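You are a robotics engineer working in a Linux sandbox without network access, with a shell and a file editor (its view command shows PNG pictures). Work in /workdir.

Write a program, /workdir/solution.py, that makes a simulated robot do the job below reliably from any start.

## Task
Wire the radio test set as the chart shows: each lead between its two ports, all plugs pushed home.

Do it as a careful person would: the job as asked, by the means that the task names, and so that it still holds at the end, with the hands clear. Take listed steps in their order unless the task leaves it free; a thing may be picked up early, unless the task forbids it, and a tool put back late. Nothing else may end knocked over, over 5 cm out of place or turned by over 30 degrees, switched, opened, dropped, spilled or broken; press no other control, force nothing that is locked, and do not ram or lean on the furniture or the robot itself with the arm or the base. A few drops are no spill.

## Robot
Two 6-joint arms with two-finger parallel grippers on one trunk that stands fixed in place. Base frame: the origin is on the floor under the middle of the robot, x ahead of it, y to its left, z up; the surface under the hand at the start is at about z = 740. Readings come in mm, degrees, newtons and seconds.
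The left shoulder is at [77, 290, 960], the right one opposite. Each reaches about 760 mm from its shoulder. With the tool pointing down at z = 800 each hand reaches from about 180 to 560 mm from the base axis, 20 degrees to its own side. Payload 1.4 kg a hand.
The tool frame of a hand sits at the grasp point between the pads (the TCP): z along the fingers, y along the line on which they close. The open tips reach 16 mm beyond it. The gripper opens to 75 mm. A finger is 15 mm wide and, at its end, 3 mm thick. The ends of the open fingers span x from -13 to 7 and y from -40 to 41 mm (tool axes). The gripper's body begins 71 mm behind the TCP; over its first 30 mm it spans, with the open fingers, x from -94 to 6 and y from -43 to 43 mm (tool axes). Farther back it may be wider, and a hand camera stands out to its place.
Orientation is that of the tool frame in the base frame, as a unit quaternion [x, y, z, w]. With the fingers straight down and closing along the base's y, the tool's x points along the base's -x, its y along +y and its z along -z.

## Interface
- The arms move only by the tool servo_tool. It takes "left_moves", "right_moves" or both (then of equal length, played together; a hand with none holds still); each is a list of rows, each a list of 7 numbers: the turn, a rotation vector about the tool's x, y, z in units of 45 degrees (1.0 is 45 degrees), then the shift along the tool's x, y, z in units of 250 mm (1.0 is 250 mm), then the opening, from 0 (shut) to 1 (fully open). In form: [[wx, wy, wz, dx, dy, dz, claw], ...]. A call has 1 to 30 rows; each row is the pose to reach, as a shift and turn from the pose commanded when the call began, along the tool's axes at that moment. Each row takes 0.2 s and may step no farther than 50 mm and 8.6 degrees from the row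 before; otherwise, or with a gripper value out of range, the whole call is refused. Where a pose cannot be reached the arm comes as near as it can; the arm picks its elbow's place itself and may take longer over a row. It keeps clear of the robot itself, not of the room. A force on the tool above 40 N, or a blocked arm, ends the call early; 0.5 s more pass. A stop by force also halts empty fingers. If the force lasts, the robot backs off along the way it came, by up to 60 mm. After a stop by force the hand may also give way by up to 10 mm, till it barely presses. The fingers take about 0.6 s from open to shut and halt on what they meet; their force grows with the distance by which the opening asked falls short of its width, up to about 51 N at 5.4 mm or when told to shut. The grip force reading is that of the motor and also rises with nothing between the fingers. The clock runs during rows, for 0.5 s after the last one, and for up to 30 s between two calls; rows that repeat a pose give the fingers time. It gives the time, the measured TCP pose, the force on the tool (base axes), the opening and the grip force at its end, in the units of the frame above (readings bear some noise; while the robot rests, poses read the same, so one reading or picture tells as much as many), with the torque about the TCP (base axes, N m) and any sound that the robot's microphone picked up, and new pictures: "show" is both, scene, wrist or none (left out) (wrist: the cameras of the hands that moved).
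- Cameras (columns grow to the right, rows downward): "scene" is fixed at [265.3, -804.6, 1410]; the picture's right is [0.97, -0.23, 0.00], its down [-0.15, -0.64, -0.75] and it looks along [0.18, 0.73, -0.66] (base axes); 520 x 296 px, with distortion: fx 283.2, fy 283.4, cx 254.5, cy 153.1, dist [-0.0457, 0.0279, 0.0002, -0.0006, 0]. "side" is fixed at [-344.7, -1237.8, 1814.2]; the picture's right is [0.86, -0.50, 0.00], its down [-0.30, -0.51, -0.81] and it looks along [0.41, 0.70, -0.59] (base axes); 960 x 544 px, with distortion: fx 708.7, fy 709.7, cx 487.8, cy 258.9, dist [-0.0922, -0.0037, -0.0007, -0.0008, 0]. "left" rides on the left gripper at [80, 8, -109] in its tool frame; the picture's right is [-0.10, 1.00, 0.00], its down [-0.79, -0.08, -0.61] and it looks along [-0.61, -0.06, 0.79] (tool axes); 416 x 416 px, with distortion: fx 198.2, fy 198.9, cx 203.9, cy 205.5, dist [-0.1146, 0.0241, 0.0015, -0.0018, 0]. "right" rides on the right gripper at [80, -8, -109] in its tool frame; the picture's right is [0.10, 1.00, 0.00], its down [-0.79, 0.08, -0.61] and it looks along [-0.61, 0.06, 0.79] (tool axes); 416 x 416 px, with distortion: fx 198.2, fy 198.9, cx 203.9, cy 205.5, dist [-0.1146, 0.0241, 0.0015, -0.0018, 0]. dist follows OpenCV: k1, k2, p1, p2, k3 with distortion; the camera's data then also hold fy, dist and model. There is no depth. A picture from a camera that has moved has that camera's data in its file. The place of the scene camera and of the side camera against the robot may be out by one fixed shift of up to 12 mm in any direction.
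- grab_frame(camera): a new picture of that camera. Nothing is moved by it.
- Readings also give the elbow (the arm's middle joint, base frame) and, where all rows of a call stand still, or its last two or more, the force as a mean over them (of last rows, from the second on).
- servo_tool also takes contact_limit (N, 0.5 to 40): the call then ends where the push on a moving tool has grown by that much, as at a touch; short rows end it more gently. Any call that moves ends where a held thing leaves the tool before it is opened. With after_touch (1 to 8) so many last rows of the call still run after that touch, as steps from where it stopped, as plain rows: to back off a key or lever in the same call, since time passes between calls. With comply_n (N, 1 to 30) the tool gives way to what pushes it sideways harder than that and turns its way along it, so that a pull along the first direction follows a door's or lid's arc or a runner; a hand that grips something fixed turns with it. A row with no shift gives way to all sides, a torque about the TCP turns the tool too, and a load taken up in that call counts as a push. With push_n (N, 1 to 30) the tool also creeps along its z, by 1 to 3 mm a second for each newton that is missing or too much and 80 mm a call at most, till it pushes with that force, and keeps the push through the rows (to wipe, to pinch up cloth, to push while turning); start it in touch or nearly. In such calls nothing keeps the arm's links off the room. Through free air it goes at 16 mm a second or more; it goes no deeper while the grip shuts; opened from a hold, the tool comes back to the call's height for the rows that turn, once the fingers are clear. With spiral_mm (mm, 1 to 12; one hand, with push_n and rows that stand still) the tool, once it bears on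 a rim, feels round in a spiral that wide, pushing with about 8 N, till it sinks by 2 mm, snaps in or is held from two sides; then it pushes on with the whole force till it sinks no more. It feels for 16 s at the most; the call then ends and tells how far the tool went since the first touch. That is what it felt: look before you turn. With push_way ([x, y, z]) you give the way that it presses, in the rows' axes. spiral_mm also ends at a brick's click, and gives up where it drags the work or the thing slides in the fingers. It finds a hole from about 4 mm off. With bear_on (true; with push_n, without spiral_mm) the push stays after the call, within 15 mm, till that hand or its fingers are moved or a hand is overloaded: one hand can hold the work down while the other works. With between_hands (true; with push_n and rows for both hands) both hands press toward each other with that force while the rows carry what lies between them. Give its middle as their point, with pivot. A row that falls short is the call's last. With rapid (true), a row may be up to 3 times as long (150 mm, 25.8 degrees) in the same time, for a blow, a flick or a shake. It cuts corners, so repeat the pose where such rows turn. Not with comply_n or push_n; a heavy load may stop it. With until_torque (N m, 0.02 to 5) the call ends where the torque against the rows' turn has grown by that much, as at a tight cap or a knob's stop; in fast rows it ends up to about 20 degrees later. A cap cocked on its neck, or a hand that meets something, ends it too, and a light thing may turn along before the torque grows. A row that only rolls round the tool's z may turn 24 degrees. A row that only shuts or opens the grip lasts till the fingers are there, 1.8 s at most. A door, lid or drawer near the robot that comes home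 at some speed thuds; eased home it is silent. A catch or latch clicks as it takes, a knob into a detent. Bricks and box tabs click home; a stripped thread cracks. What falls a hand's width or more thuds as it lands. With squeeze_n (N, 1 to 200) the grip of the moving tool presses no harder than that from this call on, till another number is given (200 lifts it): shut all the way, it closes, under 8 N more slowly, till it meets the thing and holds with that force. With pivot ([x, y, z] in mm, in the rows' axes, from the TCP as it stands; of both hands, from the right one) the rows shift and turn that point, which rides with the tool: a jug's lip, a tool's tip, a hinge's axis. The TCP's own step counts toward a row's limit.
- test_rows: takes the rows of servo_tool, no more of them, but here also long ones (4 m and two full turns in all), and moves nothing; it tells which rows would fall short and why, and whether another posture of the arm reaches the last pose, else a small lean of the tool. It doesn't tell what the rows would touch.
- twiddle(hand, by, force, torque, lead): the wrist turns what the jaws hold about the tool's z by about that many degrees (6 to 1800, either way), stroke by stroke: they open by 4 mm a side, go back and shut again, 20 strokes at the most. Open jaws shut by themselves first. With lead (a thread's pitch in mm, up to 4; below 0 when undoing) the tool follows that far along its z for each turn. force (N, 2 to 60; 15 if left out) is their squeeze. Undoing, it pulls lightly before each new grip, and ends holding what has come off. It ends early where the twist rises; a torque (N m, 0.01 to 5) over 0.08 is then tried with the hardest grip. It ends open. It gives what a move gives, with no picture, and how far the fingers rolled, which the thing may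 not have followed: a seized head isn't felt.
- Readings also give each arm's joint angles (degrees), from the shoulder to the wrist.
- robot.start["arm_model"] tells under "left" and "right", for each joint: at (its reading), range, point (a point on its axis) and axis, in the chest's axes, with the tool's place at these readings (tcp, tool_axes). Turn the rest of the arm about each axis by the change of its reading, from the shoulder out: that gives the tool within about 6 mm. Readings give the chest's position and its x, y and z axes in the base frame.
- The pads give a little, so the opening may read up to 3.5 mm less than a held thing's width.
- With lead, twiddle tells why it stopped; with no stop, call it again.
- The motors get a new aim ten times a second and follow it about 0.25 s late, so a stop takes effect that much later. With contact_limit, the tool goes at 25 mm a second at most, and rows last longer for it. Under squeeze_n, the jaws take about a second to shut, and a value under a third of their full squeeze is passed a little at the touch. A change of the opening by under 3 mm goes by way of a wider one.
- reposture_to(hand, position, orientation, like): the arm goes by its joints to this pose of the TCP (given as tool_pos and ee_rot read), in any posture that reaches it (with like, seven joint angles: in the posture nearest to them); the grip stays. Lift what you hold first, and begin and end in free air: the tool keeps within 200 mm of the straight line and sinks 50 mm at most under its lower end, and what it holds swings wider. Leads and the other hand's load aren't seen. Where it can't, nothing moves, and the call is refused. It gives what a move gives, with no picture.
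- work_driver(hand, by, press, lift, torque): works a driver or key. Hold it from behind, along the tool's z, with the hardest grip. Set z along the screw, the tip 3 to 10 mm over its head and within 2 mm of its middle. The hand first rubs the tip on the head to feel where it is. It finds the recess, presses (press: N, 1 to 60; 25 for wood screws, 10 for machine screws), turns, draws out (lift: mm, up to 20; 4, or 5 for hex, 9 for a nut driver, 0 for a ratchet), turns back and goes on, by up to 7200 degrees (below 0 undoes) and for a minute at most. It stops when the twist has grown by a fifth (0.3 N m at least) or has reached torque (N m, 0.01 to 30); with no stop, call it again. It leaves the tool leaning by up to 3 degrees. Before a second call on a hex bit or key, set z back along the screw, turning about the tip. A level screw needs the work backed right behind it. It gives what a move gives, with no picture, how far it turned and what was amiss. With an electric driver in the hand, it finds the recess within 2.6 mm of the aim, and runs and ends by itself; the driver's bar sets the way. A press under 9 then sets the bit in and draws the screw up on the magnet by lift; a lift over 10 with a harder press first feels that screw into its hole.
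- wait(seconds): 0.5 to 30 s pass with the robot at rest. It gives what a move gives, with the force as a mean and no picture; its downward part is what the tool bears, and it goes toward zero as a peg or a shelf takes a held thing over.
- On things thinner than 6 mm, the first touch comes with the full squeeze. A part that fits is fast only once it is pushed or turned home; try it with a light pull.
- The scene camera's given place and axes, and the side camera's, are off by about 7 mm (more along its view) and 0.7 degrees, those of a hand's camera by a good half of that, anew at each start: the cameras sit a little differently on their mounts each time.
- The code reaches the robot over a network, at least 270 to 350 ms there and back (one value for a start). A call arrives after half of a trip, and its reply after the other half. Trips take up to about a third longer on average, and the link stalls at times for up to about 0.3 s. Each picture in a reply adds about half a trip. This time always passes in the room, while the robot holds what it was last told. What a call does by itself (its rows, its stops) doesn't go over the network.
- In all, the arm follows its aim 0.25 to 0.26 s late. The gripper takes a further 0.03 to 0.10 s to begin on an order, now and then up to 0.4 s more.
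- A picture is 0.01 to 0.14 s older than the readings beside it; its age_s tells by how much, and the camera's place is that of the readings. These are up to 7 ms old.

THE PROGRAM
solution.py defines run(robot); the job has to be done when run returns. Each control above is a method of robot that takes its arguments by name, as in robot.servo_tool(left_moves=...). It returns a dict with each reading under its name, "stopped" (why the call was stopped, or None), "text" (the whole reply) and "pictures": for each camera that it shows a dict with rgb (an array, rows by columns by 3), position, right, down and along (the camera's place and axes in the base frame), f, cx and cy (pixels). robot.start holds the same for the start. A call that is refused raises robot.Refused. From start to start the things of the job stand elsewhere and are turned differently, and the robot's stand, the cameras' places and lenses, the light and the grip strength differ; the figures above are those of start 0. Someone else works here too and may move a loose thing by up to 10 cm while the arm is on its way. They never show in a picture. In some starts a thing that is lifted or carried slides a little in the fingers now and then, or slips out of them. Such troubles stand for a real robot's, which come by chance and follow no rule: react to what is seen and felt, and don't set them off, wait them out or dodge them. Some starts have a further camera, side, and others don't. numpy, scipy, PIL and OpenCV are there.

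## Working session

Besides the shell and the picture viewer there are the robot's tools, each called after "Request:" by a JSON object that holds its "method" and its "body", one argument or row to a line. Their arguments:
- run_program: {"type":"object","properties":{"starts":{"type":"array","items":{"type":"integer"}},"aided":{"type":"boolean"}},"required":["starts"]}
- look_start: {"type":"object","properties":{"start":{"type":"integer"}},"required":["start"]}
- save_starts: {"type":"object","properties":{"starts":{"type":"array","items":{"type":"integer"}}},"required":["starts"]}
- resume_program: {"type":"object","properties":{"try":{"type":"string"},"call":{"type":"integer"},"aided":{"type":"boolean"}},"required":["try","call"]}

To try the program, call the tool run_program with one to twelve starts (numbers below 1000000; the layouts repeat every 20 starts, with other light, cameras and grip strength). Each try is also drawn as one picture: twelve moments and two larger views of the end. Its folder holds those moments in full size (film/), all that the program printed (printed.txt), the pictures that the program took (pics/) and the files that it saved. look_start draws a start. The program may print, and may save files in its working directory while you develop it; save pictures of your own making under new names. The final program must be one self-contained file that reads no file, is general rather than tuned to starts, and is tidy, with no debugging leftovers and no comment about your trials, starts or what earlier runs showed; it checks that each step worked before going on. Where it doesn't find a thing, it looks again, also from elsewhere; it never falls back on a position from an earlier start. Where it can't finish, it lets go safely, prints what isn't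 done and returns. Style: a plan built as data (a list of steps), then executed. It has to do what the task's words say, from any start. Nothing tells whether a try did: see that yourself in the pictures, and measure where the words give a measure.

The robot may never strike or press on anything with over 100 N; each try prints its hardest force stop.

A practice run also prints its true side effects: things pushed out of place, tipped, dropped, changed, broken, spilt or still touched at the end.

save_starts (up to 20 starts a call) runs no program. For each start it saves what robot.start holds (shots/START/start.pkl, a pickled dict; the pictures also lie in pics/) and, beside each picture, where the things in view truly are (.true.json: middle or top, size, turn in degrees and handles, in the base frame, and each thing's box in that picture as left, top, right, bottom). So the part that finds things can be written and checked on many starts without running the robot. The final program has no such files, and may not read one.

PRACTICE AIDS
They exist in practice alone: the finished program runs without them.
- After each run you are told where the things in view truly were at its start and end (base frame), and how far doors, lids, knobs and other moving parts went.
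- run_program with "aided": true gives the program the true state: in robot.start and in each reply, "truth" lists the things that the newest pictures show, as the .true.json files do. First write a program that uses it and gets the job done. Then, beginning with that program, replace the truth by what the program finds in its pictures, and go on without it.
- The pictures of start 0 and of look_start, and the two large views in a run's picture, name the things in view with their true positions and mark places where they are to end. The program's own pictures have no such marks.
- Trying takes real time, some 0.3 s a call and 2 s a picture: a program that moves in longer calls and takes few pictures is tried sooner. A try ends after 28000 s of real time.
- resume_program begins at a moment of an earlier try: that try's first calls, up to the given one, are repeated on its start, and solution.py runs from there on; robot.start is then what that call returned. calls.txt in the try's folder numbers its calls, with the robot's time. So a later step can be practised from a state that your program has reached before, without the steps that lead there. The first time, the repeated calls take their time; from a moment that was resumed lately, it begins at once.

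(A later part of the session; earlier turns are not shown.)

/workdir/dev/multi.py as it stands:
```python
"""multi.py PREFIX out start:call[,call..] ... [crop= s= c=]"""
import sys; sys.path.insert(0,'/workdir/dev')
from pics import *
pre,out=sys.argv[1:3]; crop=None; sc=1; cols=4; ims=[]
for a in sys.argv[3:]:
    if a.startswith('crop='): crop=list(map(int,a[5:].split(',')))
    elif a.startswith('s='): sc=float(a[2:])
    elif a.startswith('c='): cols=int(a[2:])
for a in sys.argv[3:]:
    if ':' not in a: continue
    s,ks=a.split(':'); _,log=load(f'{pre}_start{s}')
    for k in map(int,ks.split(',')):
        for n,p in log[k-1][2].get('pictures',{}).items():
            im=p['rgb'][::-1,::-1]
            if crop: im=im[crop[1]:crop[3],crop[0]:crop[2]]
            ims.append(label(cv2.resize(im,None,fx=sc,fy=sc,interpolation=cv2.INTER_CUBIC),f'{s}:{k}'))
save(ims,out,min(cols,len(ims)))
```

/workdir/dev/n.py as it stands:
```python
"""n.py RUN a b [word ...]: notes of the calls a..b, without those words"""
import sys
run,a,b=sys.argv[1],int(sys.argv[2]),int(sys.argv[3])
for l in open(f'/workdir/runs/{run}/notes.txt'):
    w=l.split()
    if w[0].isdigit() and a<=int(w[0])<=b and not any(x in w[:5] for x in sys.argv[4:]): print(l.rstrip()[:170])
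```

View /workdir/v/a.png

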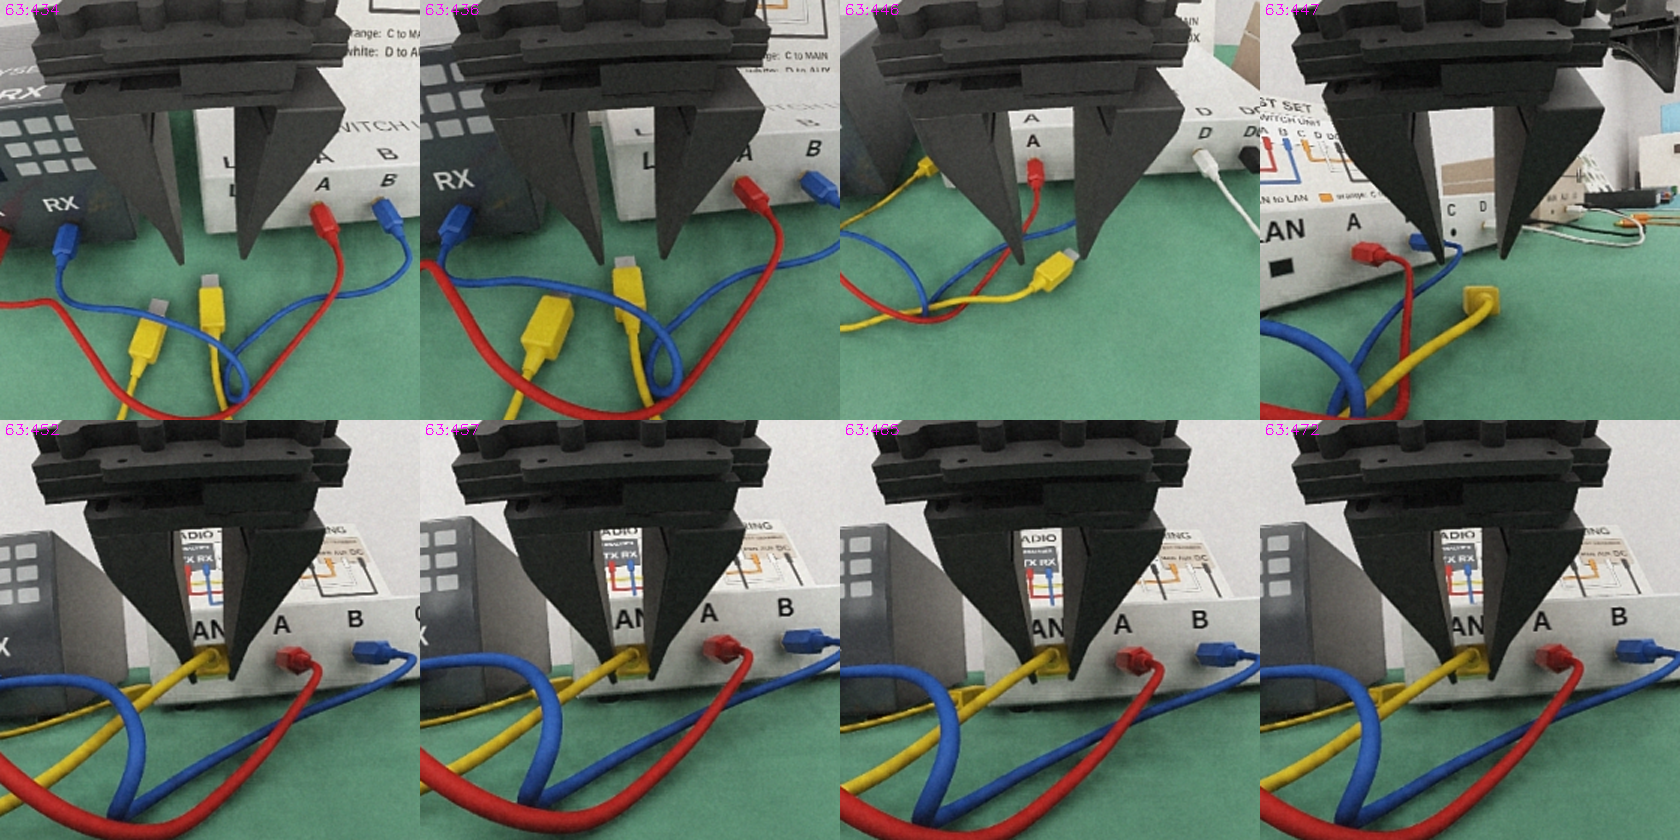

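```bash
cd /workdir; grep -n -A14 "== connect yellow ('switch" runs/024_start74/notes.txt | grep "in hand" | head -2;  grep -n -A14 "== connect yellow ('switch" runs/024_start78/notes.txt | grep "in hand" | head -2; sed -n 1,216p src/1_model.py | grep -n -i -A28 "^class Shape"
```

```text
124-162 469s l in hand 0.27 0.0 f[-2. 1. 1.]
145-179 553s l in hand 0.25 -1.4 f[-2. 2. 1.]
90:class Shape:
91-    """A plug as convex solids about the middle of its body."""
92-    body: np.ndarray
93-    boot: np.ndarray
94-    nose: np.ndarray
95-    shoulder: float     # x of the part that comes up against the port
96-    tilt: float         # how far the nose is raised while the tip feels for the port
97-
98-    @property
99-    def tip(self):
100-        return self.nose[:, 0].max()
101-
102-
103-HEX = Shape(np.vstack([ring(12.5, 8, 6), ring(-9.9, 8, 6), ring(-12.5, 5.6, 6)]),
104-            np.vstack([ring(-12.5, 4.6), ring(-21.8, 2.8)]), np.vstack([ring(12.5, 4.5), ring(25.2, 3)]), 16.7, 9)
105-LAN = Shape(np.vstack([oblong(14, 16, 14, 1.5), oblong(-13, 16, 14, 1.5), oblong(-14, 14, 12)]),
106-            np.vstack([ring(-14, 4.4), ring(-22.3, 3.1)]), np.vstack([oblong(14, 12, 8), oblong(27, 12, 8)]), 14.5, 4)
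107-POWER = Shape(np.vstack([oblong(13, 15, 14, 1.5), oblong(-12, 15, 14, 1.5), oblong(-13, 13, 12)]),
108-              np.vstack([ring(-13, 4.4), ring(-21.5, 3.0)]), np.vstack([ring(13, 3), ring(25, 3)]), 14.4, 9)
109-SHAPES = dict(red=HEX, blue=HEX, orange=HEX, white=HEX, yellow=LAN, black=POWER)
110-PLUG_Z = MAT_Z + 7
111-
112-COLOURS = {  # colour when the mat has its own, and the range of brightness it comes in
113-    "red": ((186, 52, 48), .55, 1.3),
114-    "blue": ((50, 94, 172), .55, 1.3),
115-    "orange": ((206, 128, 44), .6, 1.25),
116-    "yellow": ((216, 194, 43), .5, 1.25),
117-    "white": ((212, 213, 211), .7, 1.3),
118-    "black": ((50, 52, 52), .2, 1.6),
```

```bash
cd /workdir; python dev/multi.py 024 a 63:434,446,447,452,457,465,480,487 74:162 78:179 crop=170,165,260,285 s=3.6 c=5
```

```text
(no output)
```

View /workdir/v/a.png

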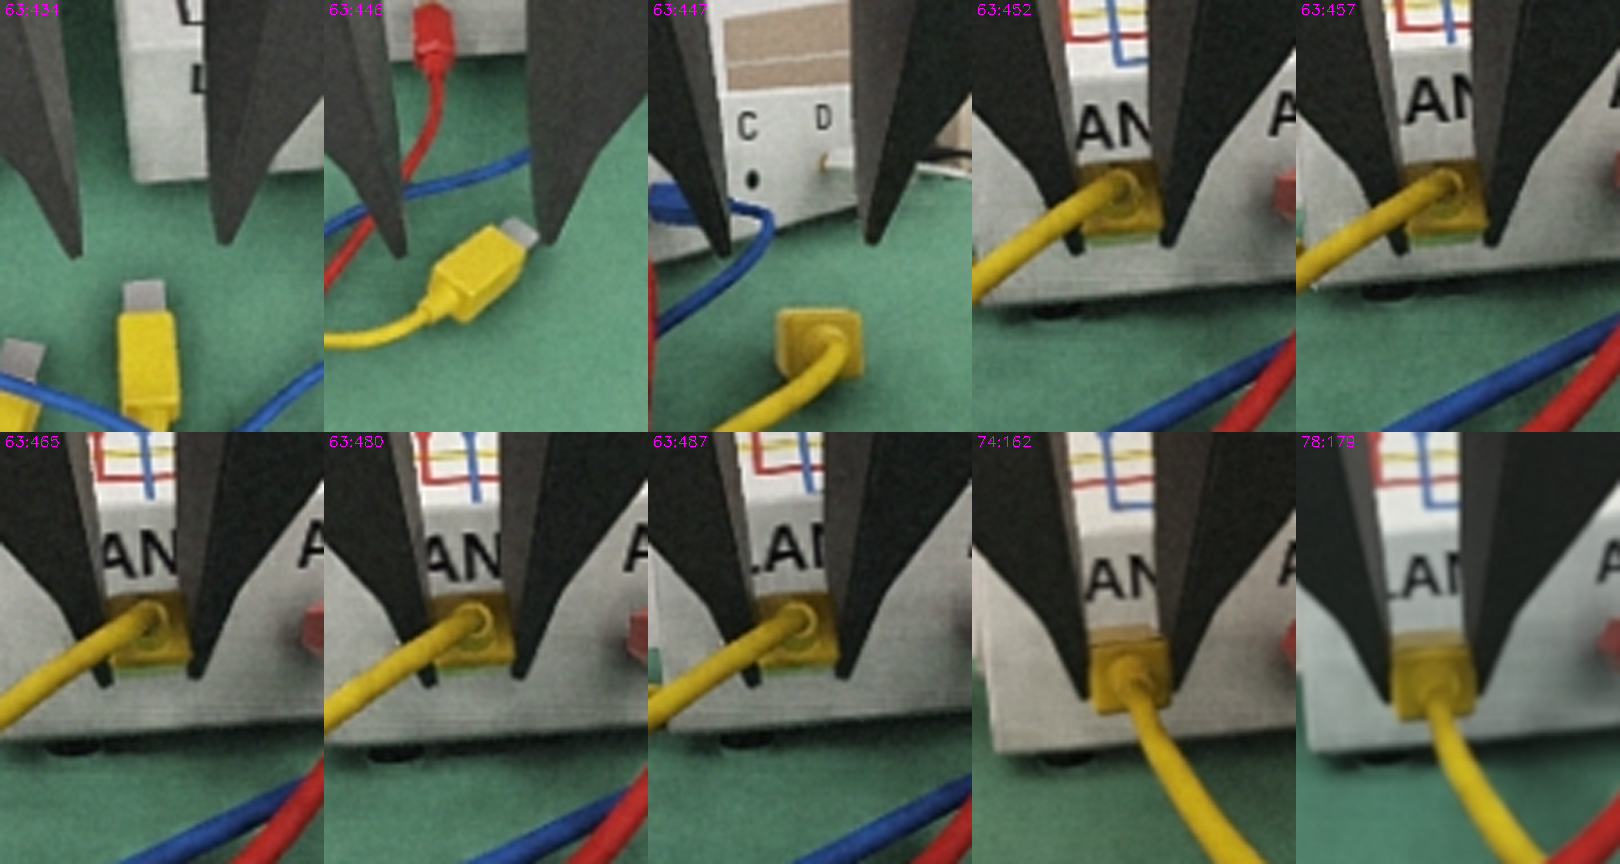

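```bash
cd /workdir; python dev/odd.py 024 65 70 71 | cut -c1-200
```

```text
# 024_start65 grasps 37 clears 3
black chamber DC
  26 98s L[.74,.59] [(469,-272,10)] r tow -80 18 0 0 c141 w0->(406,-264,0) h0.0 s2.1
  35 128s L[.8] [(408,-250,16)] r work 0 c0 h0.89 s14.3 i0.46/-0.3 p[2.8,0.4,-1.8] SNAP
blue analyser RX
  165 492s L[.78,.63] [(324,221,25),(417,35,-42)] l drag 0 18 0 0 c86 w12->(342,275,42) h0.82 s14.3
  176 516s L[.78,.56] [(345,274,41),(414,32,-44)] l work 0 c0 h0.73 s14.6 i0.54/-2.3 p[2.6,0.6,0.2] SNAP
blue switch B {DRAW OUT (280, 140, -87) 16.0 (-45, 60, 0) f[3. -2. -0.]} d[-2.3,-1.9,-1.3] s1.3 {WEDGED 1.3 f[1. -1. -1.]} {DRAW OUT (313, 144, -77) 26.0 (-45, -60, 0) f[3. -2. -0.]} d[-1.6,-0.,-0.5] 
  215 657sL[.38,('again',.0)] L[.58,.52] [(377,87,-27)] l tow -61 18 0 0 c367 w644->(374,145,-35) h0.0 s2.1
  226 690s L[.75] [(365,132,-47)] l lift 7 4 0 0 c162 w290->(383,-52,-48) h0.78 s14.6
  235 719s L[.88] [(402,-50,-59)] l work 0 c0 h0.65 d[0.6,1.1,3.8]
  244 741s L[.84] [(402,-51,-58)] l work 0 c89 h0.49 d[1.6,0.7,3.2]
  254 766s L[.85] [(402,-51,-58)] l drag -7 4 0 0 c130 w0->(384,-51,-19) h0.67 d[2.8,0.2,3.,]
FAILED
inspect 10 [] [] ['FAILED']
yellow analyser LAN {DRAW OUT (335, 63, -86) 16.0 (-85, 0, 0) f[3. 0. -0.]} d[2.8,1.8,1.7] s2.6 {WEDGED 2.9 f[5. -1. -1.]}
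  316 950s27)] L[] L[] L[.41] L[.63,.49] [(452,211,19)] l tow -80 18 0 0 c344 w152->(417,137,32) h0.0 s1.8 {DRAW OUT (385, 166, -110) 16.0 (-45, 0, 0) f[3. -0. 0.]} s2.1
  345 1044s] L[.63] L[] L[] L[] L[] L[.4] [(382,181,95)] r drag -42 18 0 0 c236 w243->(418,127,50) h0.0 s2.6
  358 1086s L[.63,.47] [(397,139,120)] l drag -42 18 180 0 c968 w31->(361,229,114) h0.22 s2.6 {WEDGED 2.1 f[0. -1. -0.]}
  374 1076s L[.58,('again',.01)] L[.54] [(422,213,100)] r tow -52 33 0 0 c505 w236->(401,125,100) h0.08 d[4.1,-2.2,3.8]
  386 1171s L[.63,.48] [(419,216,96)] l tow -52 4 180 0 c559 w225->(397,128,96) h0.39 s0.0
FAILED
yellow analyser LAN {DRAW OUT (390, 192, -46) 16.0 (-45, -60, 0) f[3. -0. 0.]} d[0.6,1.1,4.,]
  420 1278s4,.49] L[.6,.42,('again',.43)] [(404,209,107)] l tow -51 18 180 0 c503 w233->(382,121,107) h0.23 s2.6
  431 1167s L[.45] [(375,151,111)] r drag -42 33 0 0 c407 w258->(411,97,46) h0.31 s2.3
  444 1361s L[.66,.6] [(410,129,64)] l work 0 c1 h0.36 s13.0 i0.41/3.2 p[1.6,0.9,-2.2] x i0.41/1.0 p[0.4,-0.6,-5.8] x i0.37/0.8 p[0.6,2.3,-5.9] x i0.4/0.1 p[0.3,-2.5,-3.7] x i0.42/-0.1 p[0.5,0.,-7.4] 
  487 1484s L[.64,.59] [(422,132,24)] l work 0 c0 h0.58 s14.6 i0.36/0.6 p[6.1,-0.4,-0.4] SNAP
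blue switch B {DRAW OUT (322, 118, -68) 26.0 (-45, -60, 0) f[3. -3. 0.]} d[-0.3,2.,0.1] s1.8
  527 1623s75] L[.59,('again',.0)] L[.54] [(371,115,-38)] l lift 7 4 0 0 c204 w482->(383,-52,-48) h0.61 s14.6
  536 1650s L[.85] [(390,-38,-53)] l work 0 c4 h0.45 d[2.3,1.1,3.1]
  545 1670s L[.82] [(390,-38,-53)] l work 0 c94 h0.58 s14.6 i0.36/-0.4 p[2.5,1.1,0.8] SNAP
inspect 12 ['red 0.81 2. -4.4', 'yel 0.59 0.9 4.9', 'red 0.85 1.3 2.2'] ["{PRESS red ('switch', 'A') 14.3 [0.5 0.1 -0.1] f[-3. 2. 2.]}", ' x', "{PRESS yellow ('analyser', 'LAN') 14.3 [-0.9 0.6 0.8] f[
# 024_start70 grasps 24 clears 1
take_stock
FAILED
yellow analyser LAN
  37 126s L[.68] [(466,201,14)] l work 0 c0 h0.73 s14.6 i0.48/-0.2 p[2.5,-0.6,-3.1] {STOP f[6. -0. -4.] stopped in row 10 (left hand): the force on the tool passed its limit} x STOP SNAP
blue switch B
  129 377s8,.78,('again',.0)] L[.85,.83] [(388,115,25),(320,228,34)] l drag -42 18 0 0 c131 w302->(370,25,-23) h0.78 s2.2
  138 373s L[.92] [(374,19,2),(320,228,34)] r work 0 c0 h0.69 s14.4 i0.4/-1.2 p[1.1,-0.1,-0.1] SNAP
blue analyser RX
  154 457s L[.85] [(328,205,93)] l drag 0 4 0 0 c86 w0->(328,187,48) h0.91 s14.5 {WEDGED 27.4 f[1. 0. -2.]}
  167 493s L[.9] [(329,182,59)] l work 0 c0 h0.75 s14.5 i0.59/-3.2 p[2.5,-0.8,-0.5] SNAP
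orange chamber MAIN
  203 594s L[.6] L[.51] L[('again',.38)] [(391,-370,-79)] r drag 7 4 0 0 c124 w144->(355,-352,-48) h0.51 s14.4
  214 626s L[.42,('again',.42)] [(360,-348,-43)] r work 0 c0 h0.46 s14.4 i0.58/-2.2 p[3.4,0.7,-0.2] SNAP
inspect 11 [] [] ['FAILED']
black chamber DC
  235 690s L[.51] L[.57] [(484,-205,-13)] r drag -40 18 0 0 c255 w14->(448,-259,-57) h0.0 s1.6
  247 722s L[.63] [(453,-261,-48)] r work 0 c0 h0.5 s14.5 i0.36/2.6 p[5.4,1.,3.8] x x i0.32/1.2 p[5.5,0.5,3.5] x x i0.29/1.3 p[2.3,3.,-4.1] x x i0.34/1.4 p[3.4,0.2,4.4] x x i0.4/3.4 p[0.6,-3.4,-7.,] x
  299 867s L[.65] [(461,-270,-23)] r work 0 c1 h0.53 s14.6 i0.63/4.6 p[3.1,-0.9,-4.,] x x i0.54/1.0 p[6.,0.4,6.7] x x i0.51/0.6 p[3.8,2.6,-7.3] x x i0.51/0.2 p[3.1,-4.3,-1.,] x x i0.53/-0.1 p[3.2,-0.4
  352 1017s L[.67] [(464,-280,-6)] r work 0 c7 h0.52 s14.6 i0.34/1.8 p[6.1,0.,3.,] x x i0.39/3.4 p[3.7,-2.8,-1.3] x x i0.4/1.0 p[6.5,0.5,5.7] x x i0.39/0.5 p[4.2,-0.2,-6.6] x x i0.32/-2.2 p[3.7,2.1,-5
  409 1174s[.48,.46,('again',.15)] L[.62] [(523,-286,3)] r drag -31 48 0 0 c249 w0->(451,-250,51) h0.51 s2.2
  418 1204s L[.68] [(472,-258,8)] r work 0 c0 h0.78 s14.6 i0.44/1.5 p[6.2,0.5,1.6] SNAP
# 024_start71 grasps 22 clears 2
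take_stock
FAILED
yellow analyser LAN
  81 250s L[.68,.6] [(435,56,20),(446,-113,-13)] l work 0 c0 h0.55 s14.6 i0.4/0.4 p[2.8,0.3,-3.5] x {STOP f[6. -0. -4.] stopped in row 9 (left hand): the force on the tool passed its limit a} x STOP i
yellow switch LAN
  109 327s)] L[.51] L[.45,('again',.44)] [(431,-11,-72)] l drag -42 18 0 0 c226 w1131->(431,61,-24) h0.0 s1.7
  122 373s L[.65] [(431,60,-72)] l drag 7 18 0 0 c106 w624->(449,42,-12) h0.35 s14.4
  131 399s L[.68] [(463,41,-25)] l work 0 c0 h0.41 s14.6 i0.3/-1.2 p[5.9,0.1,2.2] x SNAP
red analyser TX
  145 438s67,.6,('again',.0)] L[.59,.53] [(440,85,33),(408,-130,178)] l drag -32 18 0 0 c282 w818->(458,13,-15) h0.81 s1.9
  154 471s L[.78,.63] [(461,5,11),(414,-130,-27)] l work 0 c7 h0.49 s14.4 i0.52/-1.4 p[3.,0.6,-0.6] SNAP
red switch A
  170 518s L[.63,('again',.0)] L[.76] [(438,-48,-74)] r drag 7 4 0 0 c122 w187->(366,-12,-48) h0.55 s14.4
  180 544s L[.73] [(392,-36,-47)] r work 0 c0 h0.45 s14.4 {STOP f[-2. -2. -0.] stopped in row 10 (right hand): the held thing left the tool; the comm}
  195 588s.25)] L[] L[.44] L[.51] L[.45] [(426,-30,-32)] l drag -32 33 0 0 c213 w656->(372,-12,-48) h0.35 s1.7
  208 617s L[.75] [(370,-33,-34)] l work 0 c0 h0.45 s14.4 i0.39/-3.2 p[0.7,0.6,-1.4] SNAP
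orange switch C
  233 700s L[.52,.48] [(423,-423,-14),(402,-506,-14)] r work 0 c0 h0.53 s14.4 i0.51/-5.9 p[1.,-0.6,-6.2] i0.52/-0.9 p[0.9,-1.3,-6.3] x SNAP
inspect 12 ['ora 0.68 1.8 5.9'] ["{PRESS orange ('switch', 'C') 14.4 [1. 0. -0.7] f[-1. -2. 2.]}", ' x'] ['FAILED']
```

```bash
cd /workdir; python dev/odd.py 024 61 64 69 73 74 75 77 78 | cut -c1-180; grep -h STOP runs/024_start*/notes.txt | cut -c1-200
```

```text
# 024_start61 grasps 18 clears 1
red switch A
  28 107s L[.67,('again',.0)] L[.77] [(349,16,-76)] l drag 7 33 0 0 c106 w585->(403,16,-10) h0.46 s14.3
  39 139s L[.35,('again',.85)] [(395,19,-16)] l lift 7 18 0 0 c155 w457->(387,166,48) h0.82 s14.3
  48 164s L[.84] [(383,165,18)] l work 0 c0 h0.61 s14.3 i0.43/-0.1 p[2.3,0.5,-0.1] SNAP
black switch DC
  72 235s L[.81,.76] [(370,-249,17),(345,-167,17)] r drag 0 18 0 0 c75 w0->(363,-149,23) h0.82 s14.3
  82 257s L[.82,.78] [(370,-248,16),(360,-150,17)] r work 0 c0 h0.83 s14.3 i0.28/-4.0 p[4.,-0.1,0.2] SNAP
black chamber DC
  94 290s L[.76] [(374,-246,-16)] r work 0 c0 h0.86 s14.3 i0.39/-0.7 p[1.9,4.,-4.1] x i0.39/-0.1 p[2.2,0.3,-1.6] SNAP
blue analyser RX
  157 461s L[.65,('again',.0)] L[.72] [(387,326,64)] l drag -42 33 0 0 c131 w499->(405,272,22) h0.55 s1.4
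  167 493s L[.89,.79] [(408,270,65)] l work 0 c0 h0.71 s14.3 i0.57/0.3 p[3.5,-0.5,0.6] SNAP
yellow switch LAN
  187 543s L[.64,.64] [(414,222,14),(433,138,13)] l work 0 c61 h0.37 s14.3 i0.36/1.1 p[-0.3,3.7,-7.6] i0.34/0.3 p[3.8,0.5,-0.6] SNAP
yellow analyser LAN
  208 592s L[.68,.65] [(413,223,8)] l work 0 c0 h0.62 s14.6 i0.46/0.7 p[1.2,1.,-2.8] x i0.48/0.5 p[6.4,-0.9,0.4] SNAP
orange chamber MAIN
  245 692s L[.6,('again',.0)] L[.68] [(382,-302,-70)] r lift 7 18 0 0 c204 w212->(387,-175,42) h0.5 s14.3
  257 730s L[.74] [(422,-172,17)] r work 0 c0 h0.43 s14.3 i0.43/3.2 p[4.8,0.2,4.4] x x i0.44/0.8 p[1.9,0.3,-8.6] x x i0.46/0.5 p[0.2,1.5,-6.6] x i0.43/0.3 p[0.,-4.,-6.4] x i0.45/0.
# 024_start64 grasps 19 clears 4
blue analyser RX
  87 260s L[.75,('again',.0)] L[.9] [(350,187,74)] r work 0 c1 h0.84 s14.5 {STOP f[-1. -1. -0.] stopped in row 10 (right hand): the held thing left the tool; the comm}
  101 299s L[.82] [(363,175,84)] r work 0 c63 h0.36 s12.9 i0.51/3.1 p[5.,-0.3,3.1] x SNAP
red analyser TX
  141 425s L[.89,.77] [(408,-34,-1),(385,-175,-17)] l work 0 c0 h0.52 s14.5 i0.34/-2.3 p[0.,-4.9,-2.3] x i0.33/-1.0 p[2.4,0.2,-1.,] SNAP
orange chamber MAIN
  225 665s L[.72,('again',.0)] L[.78] [(373,-485,-84)] r drag 7 4 0 0 c122 w181->(337,-467,-49) h0.71 s14.5
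  234 689s L[.75] [(353,-488,-45)] r work 0 c0 h0.63 s14.5 i0.56/-2.3 p[2.,0.,-1.4] SNAP
inspect 12 ['whi 0.8 1.3 -0.8', 'blu 0.87 0.8 -7.2', 'red 0.86 0.3 6.', 'blu 0.82 1.4 -9.5'] ["{PRESS white ('chamber', 'AUX') 14.5 [-0.4 -0.5 0.5] f[-0. 1. 2.]}", ' x', "{PRESS bl
inspect 12 ['red 0.85 -0.3 6.6'] [] []
# 024_start69 grasps 22 clears 3
clear yellow switch LAN blue
  83 257s L[.63,.57] [(414,146,-5),(405,61,-5)] l drag 0 18 0 0 c84 w0->(459,43,-10) h0.56 d[1.9,-1.4,3.1]
yellow switch LAN
  131 401s L[.63,.49] [(416,144,-4),(405,60,-6)] l drag 7 4 0 0 c109 w117->(423,42,-14) h0.48 s14.6
  141 422s L[.67,.58] [(415,144,-5),(424,44,-7)] l work 0 c23 h0.35 s14.2 i0.28/-0.8 p[-0.3,-1.5,-2.3] x i0.28/-4.4 p[0.5,-1.4,-1.2] x i0.3/-0.8 p[3.2,1.5,0.1] SNAP
red analyser TX
  180 523s L[.82] [(353,-61,13)] l work 0 c14 h0.52 d[0.1,-3.4,3.4]
  195 571s L[.79] [(353,-61,12)] r drag 0 4 0 0 c88 w21->(371,-61,10) h0.78 s14.6
  207 584s L[.83,.61] [(366,-62,11),(416,-90,20)] l work 0 c11 h0.53 s14.4 i0.59/-1.4 p[2.3,0.5,0.1] SNAP
red switch A
  220 648s L[.82] [(414,-68,-69)] l tow -120 33 0 0 c264 w567->(344,61,-71) h0.46 s0.0
  232 710s L[.78,('again',.22)] L[.85] [(414,-68,-70)] l tow -130 18 0 0 c296 w549->(345,62,-72) h0.0 s2.1
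  244 774s L[.84] [(359,74,-58)] l work 35 c21 h0.29 s14.4 i0.48/-2.2 p[2.2,0.4,0.5] SNAP
orange chamber MAIN
  269 850s L[.72,.57] L[.55] [(421,-461,-76)] r work 0 c148 h0.44 s14.5 i0.29/-1.9
  285 906s L[.56] [(424,-454,-76)] r work 0 c74 h0.3 s14.5 i0.46/0.1 p[-2.1,-0.2,-6.4] i0.4/0.1 p[-1.9,0.1,-5.8] x SNAP
inspect 12 ['ora 0.66 2.2 0.9', 'bla 0.82 0.5 -4.7'] ["{PRESS orange ('chamber', 'MAIN') 14.4 [-1.3 0.6 -1.1] f[-1. -0. 2.]}", ' x', "{PRESS black ('chamber', 'DC') 14.3 [0.7 -0.3 
# 024_start73 grasps 19 clears 3
white chamber AUX
  54 172s,.79,('again',-.0)] L[.89,.85] [(384,6,-27),(352,-158,-50)] r drag 7 18 0 0 c107 w135->(388,-158,-36) h0.77 s14.4
  64 196s L[.89,.87] [(384,6,-21),(383,-156,-46)] r work 0 c48 h0.59 s14.4 i0.55/-1.1 p[3.4,-0.3,-0.7] SNAP
blue analyser RX
  128 382s L[.73,('again',.0)] L[.81] [(364,360,88)] l drag 7 4 0 0 c132 w786->(328,306,48) h0.71 s14.4
  138 422s L[.88] [(329,302,50)] l work 0 c117 h0.54 s14.4 i0.59/-1.8 p[2.7,-0.6,-0.5] SNAP
yellow switch LAN
  175 524s L[.74,.55] [(380,200,-21),(376,269,-20)] l work 0 c0 h0.51 s14.4 i0.28/-1.8 p[0.1,3.9,-3.9] x i0.34/-1.8 p[2.7,1.6,-0.6] SNAP
yellow analyser LAN {DRAW OUT (261, 194, 95) 16.0 (-45, -60, 0) f[-3. 2. -1.]} d[1.6,-0.7,0.2] s1.8
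  216 644s L[.4] L[.44] L[('again',.41)] [(338,244,35)] l drag -42 4 0 0 c136 w661->(320,280,57) h0.0 s1.7
  225 669s L[.68] [(318,283,55)] l work 0 c0 h0.37 s14.4 i0.46/-2.1 p[0.6,-1.9,-6.,] i0.45/-1.2 p[0.3,2.9,-4.,] x i0.49/-0.6 p[0.3,4.2,-2.9] x i0.46/-0.3 p[2.4,-1.8,-1.5] SNAP
orange chamber MAIN
  254 752s L[.72,.61] [(310,-372,-33),(385,-202,5)] r drag 0 18 0 0 c84 w0->(328,-408,-42) h0.79 s14.4
  264 776s L[.75,.58] [(333,-408,-42),(385,-201,8)] r work 0 c0 h0.58 s14.4 i0.48/-0.7 p[3.,0.5,0.6] SNAP
# 024_start74 grasps 16 clears 2
blue analyser RX
  130 378s L[.7,('again',.0)] L[.89] [(361,271,73)] l drag 7 4 0 0 c212 w283->(325,253,48) h0.82 s14.6
  142 418s L[.89] [(327,248,53)] l work 0 c0 h0.64 s14.6 i0.6/-1.8 p[3.1,0.2,0.9] SNAP
orange chamber MAIN
  200 570s L[.48,('again',.0)] L[.6] [(406,-339,-65)] r drag -42 33 0 0 c131 w240->(406,-285,-28) h0.68 s1.8
  209 601s L[.8] [(406,-284,-62)] r work 0 c0 h0.71 s14.6 i0.51/-0.2 p[2.4,0.2,-1.2] SNAP
# 024_start75 grasps 24 clears 4
orange chamber MAIN
  50 173s L[.58,('again',.0)] L[.64] [(389,-479,-78)] r work 0 c44 h0.57 d[0.8,-2.1,3.2]
  61 200s L[.64] [(389,-479,-78)] r drag 7 18 0 0 c94 w43->(425,-389,1) h0.7 s14.5
  71 226s L[.68] [(424,-390,-42)] r work 0 c0 h0.65 s14.5 i0.5/0.3 p[2.3,0.2,0.3] SNAP
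yellow analyser LAN
  126 386s L[.71,.67] [(493,145,-22),(458,66,-21)] l work 0 c0 h0.66 s14.5 i0.33/-2.8 p[2.,2.8,-2.9] x i0.39/-0.2 p[0.7,-2.4,-4.,] x i0.39/-0.2 p[3.7,0.3,-0.2] SNAP
black chamber DC
  175 524s L[.68,.65,.41] [(483,-517,-45)] r drag -41 33 0 0 c191 w72->(447,-517,-67) h0.71 s2.6
  186 552s L[.76] [(433,-521,-79)] r work 0 c0 h0.65 s13.1 i0.76/1.5 p[4.9,1.2,-0.7] x SNAP
blue switch B
  230 676s3,.67,('again',.0)] L[.87,.73] [(426,206,-13),(407,106,-24)] l drag -42 18 0 0 c175 w385->(371,178,24) h0.0 s2.4
  241 720s L[.93,.62] [(367,177,-24),(425,208,-25)] l drag 0 18 0 0 c141 w0->(367,213,1) h0.91 s14.4
  253 768s L[.94,.93] [(426,208,-31),(364,210,-18)] l lift 0 18 0 0 c171 w3->(361,-150,-48) h0.92 s14.4
  266 822s L[.9,.9] [(359,-146,-8),(332,-47,72)] r drag 0 18 0 0 c143 w0->(377,-146,-7) h0.88 s14.5
  277 844s L[.9,.88] [(370,-147,-9),(332,-47,72)] r work 0 c2 h0.77 s14.5 i0.37/-0.5 p[2.7,-0.3,0.3] SNAP
blue analyser RX
  293 890s L[.8,.35] [(350,-64,123)] r tow -141 4 0 0 c229 w0->(350,-105,96) h0.86 s2.6 {WEDGED 1.0 f[0. 1. -0.]}
  307 956s L[.89,('again',-.0)] [(362,-58,93)] r work 0 c0 h0.76 s14.5 i0.52/-0.1 p[0.5,0.1,0.4] SNAP
# 024_start77 grasps 17 clears 2
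white chamber AUX
  69 242s L[.87,.85] [(346,-258,-8),(356,-172,-18)] r drag 0 18 0 0 c80 w0->(382,-276,-14) h0.87 s14.3
  78 264s L[.84,.82] [(381,-274,-11),(357,-172,-14)] r work 0 c0 h0.88 s14.3 i0.28/-2.7 p[1.,0.,-1.2] SNAP
yellow switch LAN
  146 471s L[.68] [(452,-12,-3)] r work 0 c0 h0.43 s14.3 i0.47/-2.1 p[3.2,2.4,-0.9] x x i0.47/-0.8 p[1.8,3.,0.8] x i0.45/-0.2 p[0.3,5.,1.6] x i0.45/-0.2 p[2.2,-1.8,-1.6] SNAP
orange chamber MAIN
  193 604s L[.59,('again',.0)] L[.75] [(374,-426,-61)] r work 0 c293 h0.35 s14.0 i0.52/0.2 p[4.4,-8.4,-2.9] x x i0.47/0.2 p[4.9,0.3,-1.7] SNAP
black chamber DC
  226 707s L[.66,.6] [(489,-303,16)] r drag -31 48 0 0 c328 w0->(417,-303,64) h0.55 s1.8
  236 737s L[.83,.33] [(414,-303,14)] r work 0 c0 h0.88 s14.3 i0.6/-1.2 p[2.2,0.5,-1.4] SNAP
inspect 12 ['ora 0.78 2. 0.7', 'whi 0.71 1.4 -3.7'] ["{PRESS orange ('chamber', 'MAIN') 12.6 [-0.3 0.9 0.6] f[-1. -1. 2.]}", ' x', "{PRESS white ('chamber', 'AUX') 14.3 [0.5 -0.8 1
# 024_start78 grasps 15 clears 2
blue switch B
  138 432s L[.89,.88] [(383,240,-37),(434,309,-35)] l drag 0 18 0 0 c94 w154->(365,276,-12) h0.87 s14.5
  149 467s L[.9] [(360,274,-35)] l work 0 c0 h0.81 s14.5 i0.33/-2.0 p[0.3,0.2,1.5] SNAP
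94 287s r STOP f[-1. -1. -0.] stopped in row 10 (right hand): the held thing left the tool; the comm
45 148s l STOP f[6. -0. -4.] stopped in row 10 (left hand): the force on the tool passed its limit
94 284s l STOP f[6. -0. -4.] stopped in row 9 (left hand): the force on the tool passed its limit a
185 558s r STOP f[-2. -2. -0.] stopped in row 10 (right hand): the held thing left the tool; the comm
```

```bash
cd /workdir; cat > dev/inserts.py <<'E'
"""inserts.py PREFIX.. : each insertion: hover call, first standoff call, probes, success"""
import re,glob,sys
def inserts(pre):
    out=[]
    for f in sorted(glob.glob(f'/workdir/runs/{pre}_start*/notes.txt')):
        run=f.split('/')[-2]; cur=None; what=None
        for l in open(f):
            w=l.split()
            if w[0]=='==' : what=(w[2],l.split("'")[-2]) if w[1]=='connect' else None; cur=None
            elif len(w)>4 and w[3]=='grip': cur=dict(run=run,what=what,side=w[2],hover=None,stand=[],probes=[],ups=[],snap=False) if "'work'" in l else None; cur and out.append(cur)
            elif cur is None or len(w)<4: pass
            elif w[3]=='hover': cur['hover']=int(w[0]); cur['hoverfit']=[float(x) for x in re.findall(r'-?\d+\.?\d*',l.split('hover')[1])[1:8]]
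            elif w[3]=='shut': cur['shut']=int(w[0]); cur['opening']=float(w[4])
            elif w[3]=='in': cur['stand'].append(int(w[0])); cur['ups'].append(float(w[6]))
            elif w[3]=='probe': cur['probes'].append([float(x) for x in re.findall(r'-?\d+\.?\d*',l.split('probe')[1])[:3]])
            elif w[3]=='push' and 'snap' in l: cur['snap']=True
    return [x for x in out if x['stand']]
if __name__=='__main__':
    A=[x for p in sys.argv[1:] for x in inserts(p)]
    from collections import Counter
    print(len(A),sorted(Counter((len(x['probes']),x['snap']) for x in A).items()))
    for x in A:
        if len(x['probes'])>2 or not x['snap']: print(x['run'][:3]+':'+x['run'].split('start')[1],*x['what'],x['side'],'hover',x['hover'],x['hoverfit'],'stand',x['stand'][:2],x['ups'][:2],x['opening'],len(x['probes']),x['snap'])
E
python dev/inserts.py 022 023 024
```

```text
400 [((0, False), 3), ((1, True), 364), ((2, True), 15), ((3, True), 4), ((4, True), 2), ((6, False), 11), ((6, True), 1)]
022:22 yellow LAN l hover 41 [0.66, 2.3, -0.0, -1.7, -0.0, 2.7, -0.1] stand [47, 51] [-0.8, -0.8] 14.5 3 True
022:25 blue B r hover 249 [0.43, -0.1, -0.0, -0.9, 1.3, 0.7, -1.6] stand [254] [-1.2] 14.1 0 False
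022:31 yellow LAN l hover 114 [0.46, 1.3, 0.2, -0.1, -0.0, 1.0, 0.4] stand [118, 123] [0.3, 0.3] 14.4 3 True
022:31 black DC r hover 260 [0.7, 0.4, 1.1, -0.3, 4.2, -0.3, -0.5] stand [265] [-4.1] 14.4 0 False
022:36 orange MAIN r hover 207 [0.27, 0.7, 0.5, -0.5, -0.4, 1.4, 2.9] stand [213, 219] [0.3, -0.7] 14.4 6 False
023:56 orange C r hover 179 [0.53, 0.4, -0.1, 0.0, -1.3, 0.3, 0.2] stand [184, 187] [-2.1, -0.7] 14.4 6 False
024:61 orange MAIN r hover 258 [0.43, -0.4, 0.7, 0.0, 0.3, 0.1, -0.2] stand [263, 270] [3.2, 0.8] 14.3 6 True
024:63 white AUX r hover 51 [0.88, -0.2, 0.7, -0.6, 0.4, 0.9, 0.1] stand [55, 60] [-1.1, 0.3] 14.4 6 False
024:63 yellow LAN l hover 447 [0.46, -0.3, -2.2, -1.7, 4.1, 2.7, -2.3] stand [452, 457] [4.7, 1.0] 14.6 6 False
024:63 yellow LAN l hover 501 [0.43, -0.5, -1.2, -1.4, 3.5, 3.1, 3.0] stand [505, 509] [5.9, 0.9] 14.6 6 False
024:63 yellow LAN l hover 552 [0.46, -0.4, -1.8, -1.6, 3.2, 2.6, -1.9] stand [556, 560] [4.6, 1.4] 14.6 6 False
024:63 yellow LAN l hover 601 [0.49, -1.0, -1.4, -2.5, 1.9, 2.5, -1.3] stand [605, 612] [4.4, 5.5] 14.6 6 False
024:65 yellow LAN l hover 445 [0.36, 1.2, 1.3, 2.8, 17.5, -0.2, -0.9] stand [452, 456] [3.2, 1.0] 13.0 6 False
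024:69 yellow LAN l hover 142 [0.35, 2.5, -0.4, -1.1, 2.3, 1.9, -1.8] stand [146, 153] [-0.8, -4.4] 14.2 3 True
024:69 orange MAIN r hover 270 [0.44, 0.1, 0.3, -0.9, -0.7, 0.6, -1.0] stand [275] [-1.9] 14.5 0 False
024:70 black DC r hover 248 [0.5, -0.8, -0.7, -0.5, 1.5, 0.8, 1.6] stand [252, 257] [2.6, 1.2] 14.5 6 False
024:70 black DC r hover 300 [0.53, -0.6, -0.4, -0.4, -1.1, 0.4, -0.8] stand [305, 312] [4.6, 1.0] 14.6 6 False
024:70 black DC r hover 353 [0.52, 0.0, 0.3, 0.2, 0.7, 0.6, 0.2] stand [357, 363] [1.8, 3.4] 14.6 6 False
024:73 yellow LAN l hover 226 [0.37, 0.6, -0.5, -2.0, -1.1, 1.1, 1.0] stand [230, 234] [-2.1, -1.2] 14.4 4 True
024:75 yellow LAN l hover 127 [0.66, 3.2, -0.7, -0.0, 1.7, 1.1, -0.6] stand [131, 135] [-2.8, -0.2] 14.5 3 True
024:77 yellow LAN r hover 147 [0.43, 2.4, -0.1, 0.7, -1.4, 2.9, -0.5] stand [151, 158] [-2.1, -0.8] 14.3 4 True
```

```bash
cd /workdir; python dev/multi.py 024 a 70:248,252,257,300,305,312,357,423 63:51,55,60,110 61:258,263,270 65:445,452,456 crop=165,160,265,290 s=2.7 c=6; python dev/n.py 024_start70 246 298 | cut -c1-110
```

```text
247 722s r locate 9 [0.63] [(453, -261, -48)] f[-4. 0. -0.]
247 722s r grip right ('work', 0) 0 0 work 0 False f[-4. 0. -0.]
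248 728s r hover 3 0.5 [-0.8 -0.7 -0.5 1.5 0.8 1.6] f[0. -1. 2.]
250 732s r down [-0.8 -1.9 0.2] f[-2. -0. 4.]
251 733s r shut 14.5 f[-2. -0. 3.]
252 738s r in hand 0.36 2.6 f[-2. 1. 2.]
252 738s r standoff 0 [-15.8 -2.3 7.6] f[-2. 1. 2.]
253 740s r ready [-2. 0.4 4.6] f[-2. 1. 2.]
254 743s r probe [5.4 1. 3.8] f[-8. 2. 5.]
255 748s r push [-3.9 -0.3 -0.3 0.6 0.2 0.1] f[-8. 1. 8.]
256 752s r push [-4.2 -1.2 -0.2 -0. 0.3 0.2] f[-3. 0. 5.]
257 754s r in hand 0.32 1.2 f[2. -0. -2.]
257 754s r standoff 0 [-13.1 3.6 3.8] f[2. -0. -2.]
261 761s r ready [-5. -0.3 1. ] f[-0. 0. -2.]
262 764s r probe [5.5 0.5 3.5] f[-10. 2. 7.]
263 768s r push [-4.4 -0. 0.1 0.9 0.3 -0.2] f[-10. 2. 10.]
264 772s r push [-3.9 -0.5 -0. 0.5 0.3 0.1] f[-4. 1. 6.]
265 775s r in hand 0.29 1.3 f[2. -1. -2.]
265 775s r standoff 0 [-14.3 2.5 3.1] f[2. -1. -2.]
269 782s r ready [-4.4 0.7 1.6] f[-0. -1. -2.]
270 785s r probe [2.3 3. -4.1] f[-4. 1. 2.]
271 789s r push [-8.6 0.8 -4.8 0.7 1.6 -0.7] f[-3. 1. 1.]
272 793s r push [-8.3 2. -5.8 0.7 1.7 -0.5] f[0. -1. 1.]
273 796s r in hand 0.34 1.4 f[2. -0. -2.]
273 796s r standoff 0 [-15.3 1.2 4.3] f[2. -0. -2.]
277 803s r ready [-3.7 -1.9 5.8] f[-0. 0. -2.]
278 806s r probe [3.4 0.2 4.4] f[-9. 2. 6.]
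279 810s r push [-6.4 0.5 0.1 1. 0.7 -0.3] f[-10. 2. 9.]
280 814s r push [-5.5 0.3 -0.1 0.8 0.8 0. ] f[-6. 0. 7.]
281 817s r in hand 0.4 3.4 f[2. -0. -3.]
281 817s r standoff 0 [-14.8 2.3 5. ] f[2. -0. -3.]
285 824s r ready [-5.7 -1.4 0.3] f[-1. -0. -2.]
286 827s r probe [0.6 -3.4 -7. ] f[-5. 1. 2.]
287 832s r push [-10. 1.5 -6.9 1.1 2.2 -1. ] f[-4. 2. 2.]
288 835s r in hand 0.32 -1.6 f[2. -0. -3.]
288 835s r standoff 0 [-13.5 0.1 5. ] f[2. -0. -3.]
290 838s r ready [-4.7 -0. 8.1] f[-0. 1. -2.]
291 842s r probe [2.7 -0.4 6.1] f[-11. 2. 8.]
292 846s r push [-7.1 0.8 0.4 1.5 0.8 -0.3] f[-12. 2. 12.]
293 850s r push [-6.9 0.6 0.6 1.6 1.1 -0.2] f[-6. 0. 7.]
```

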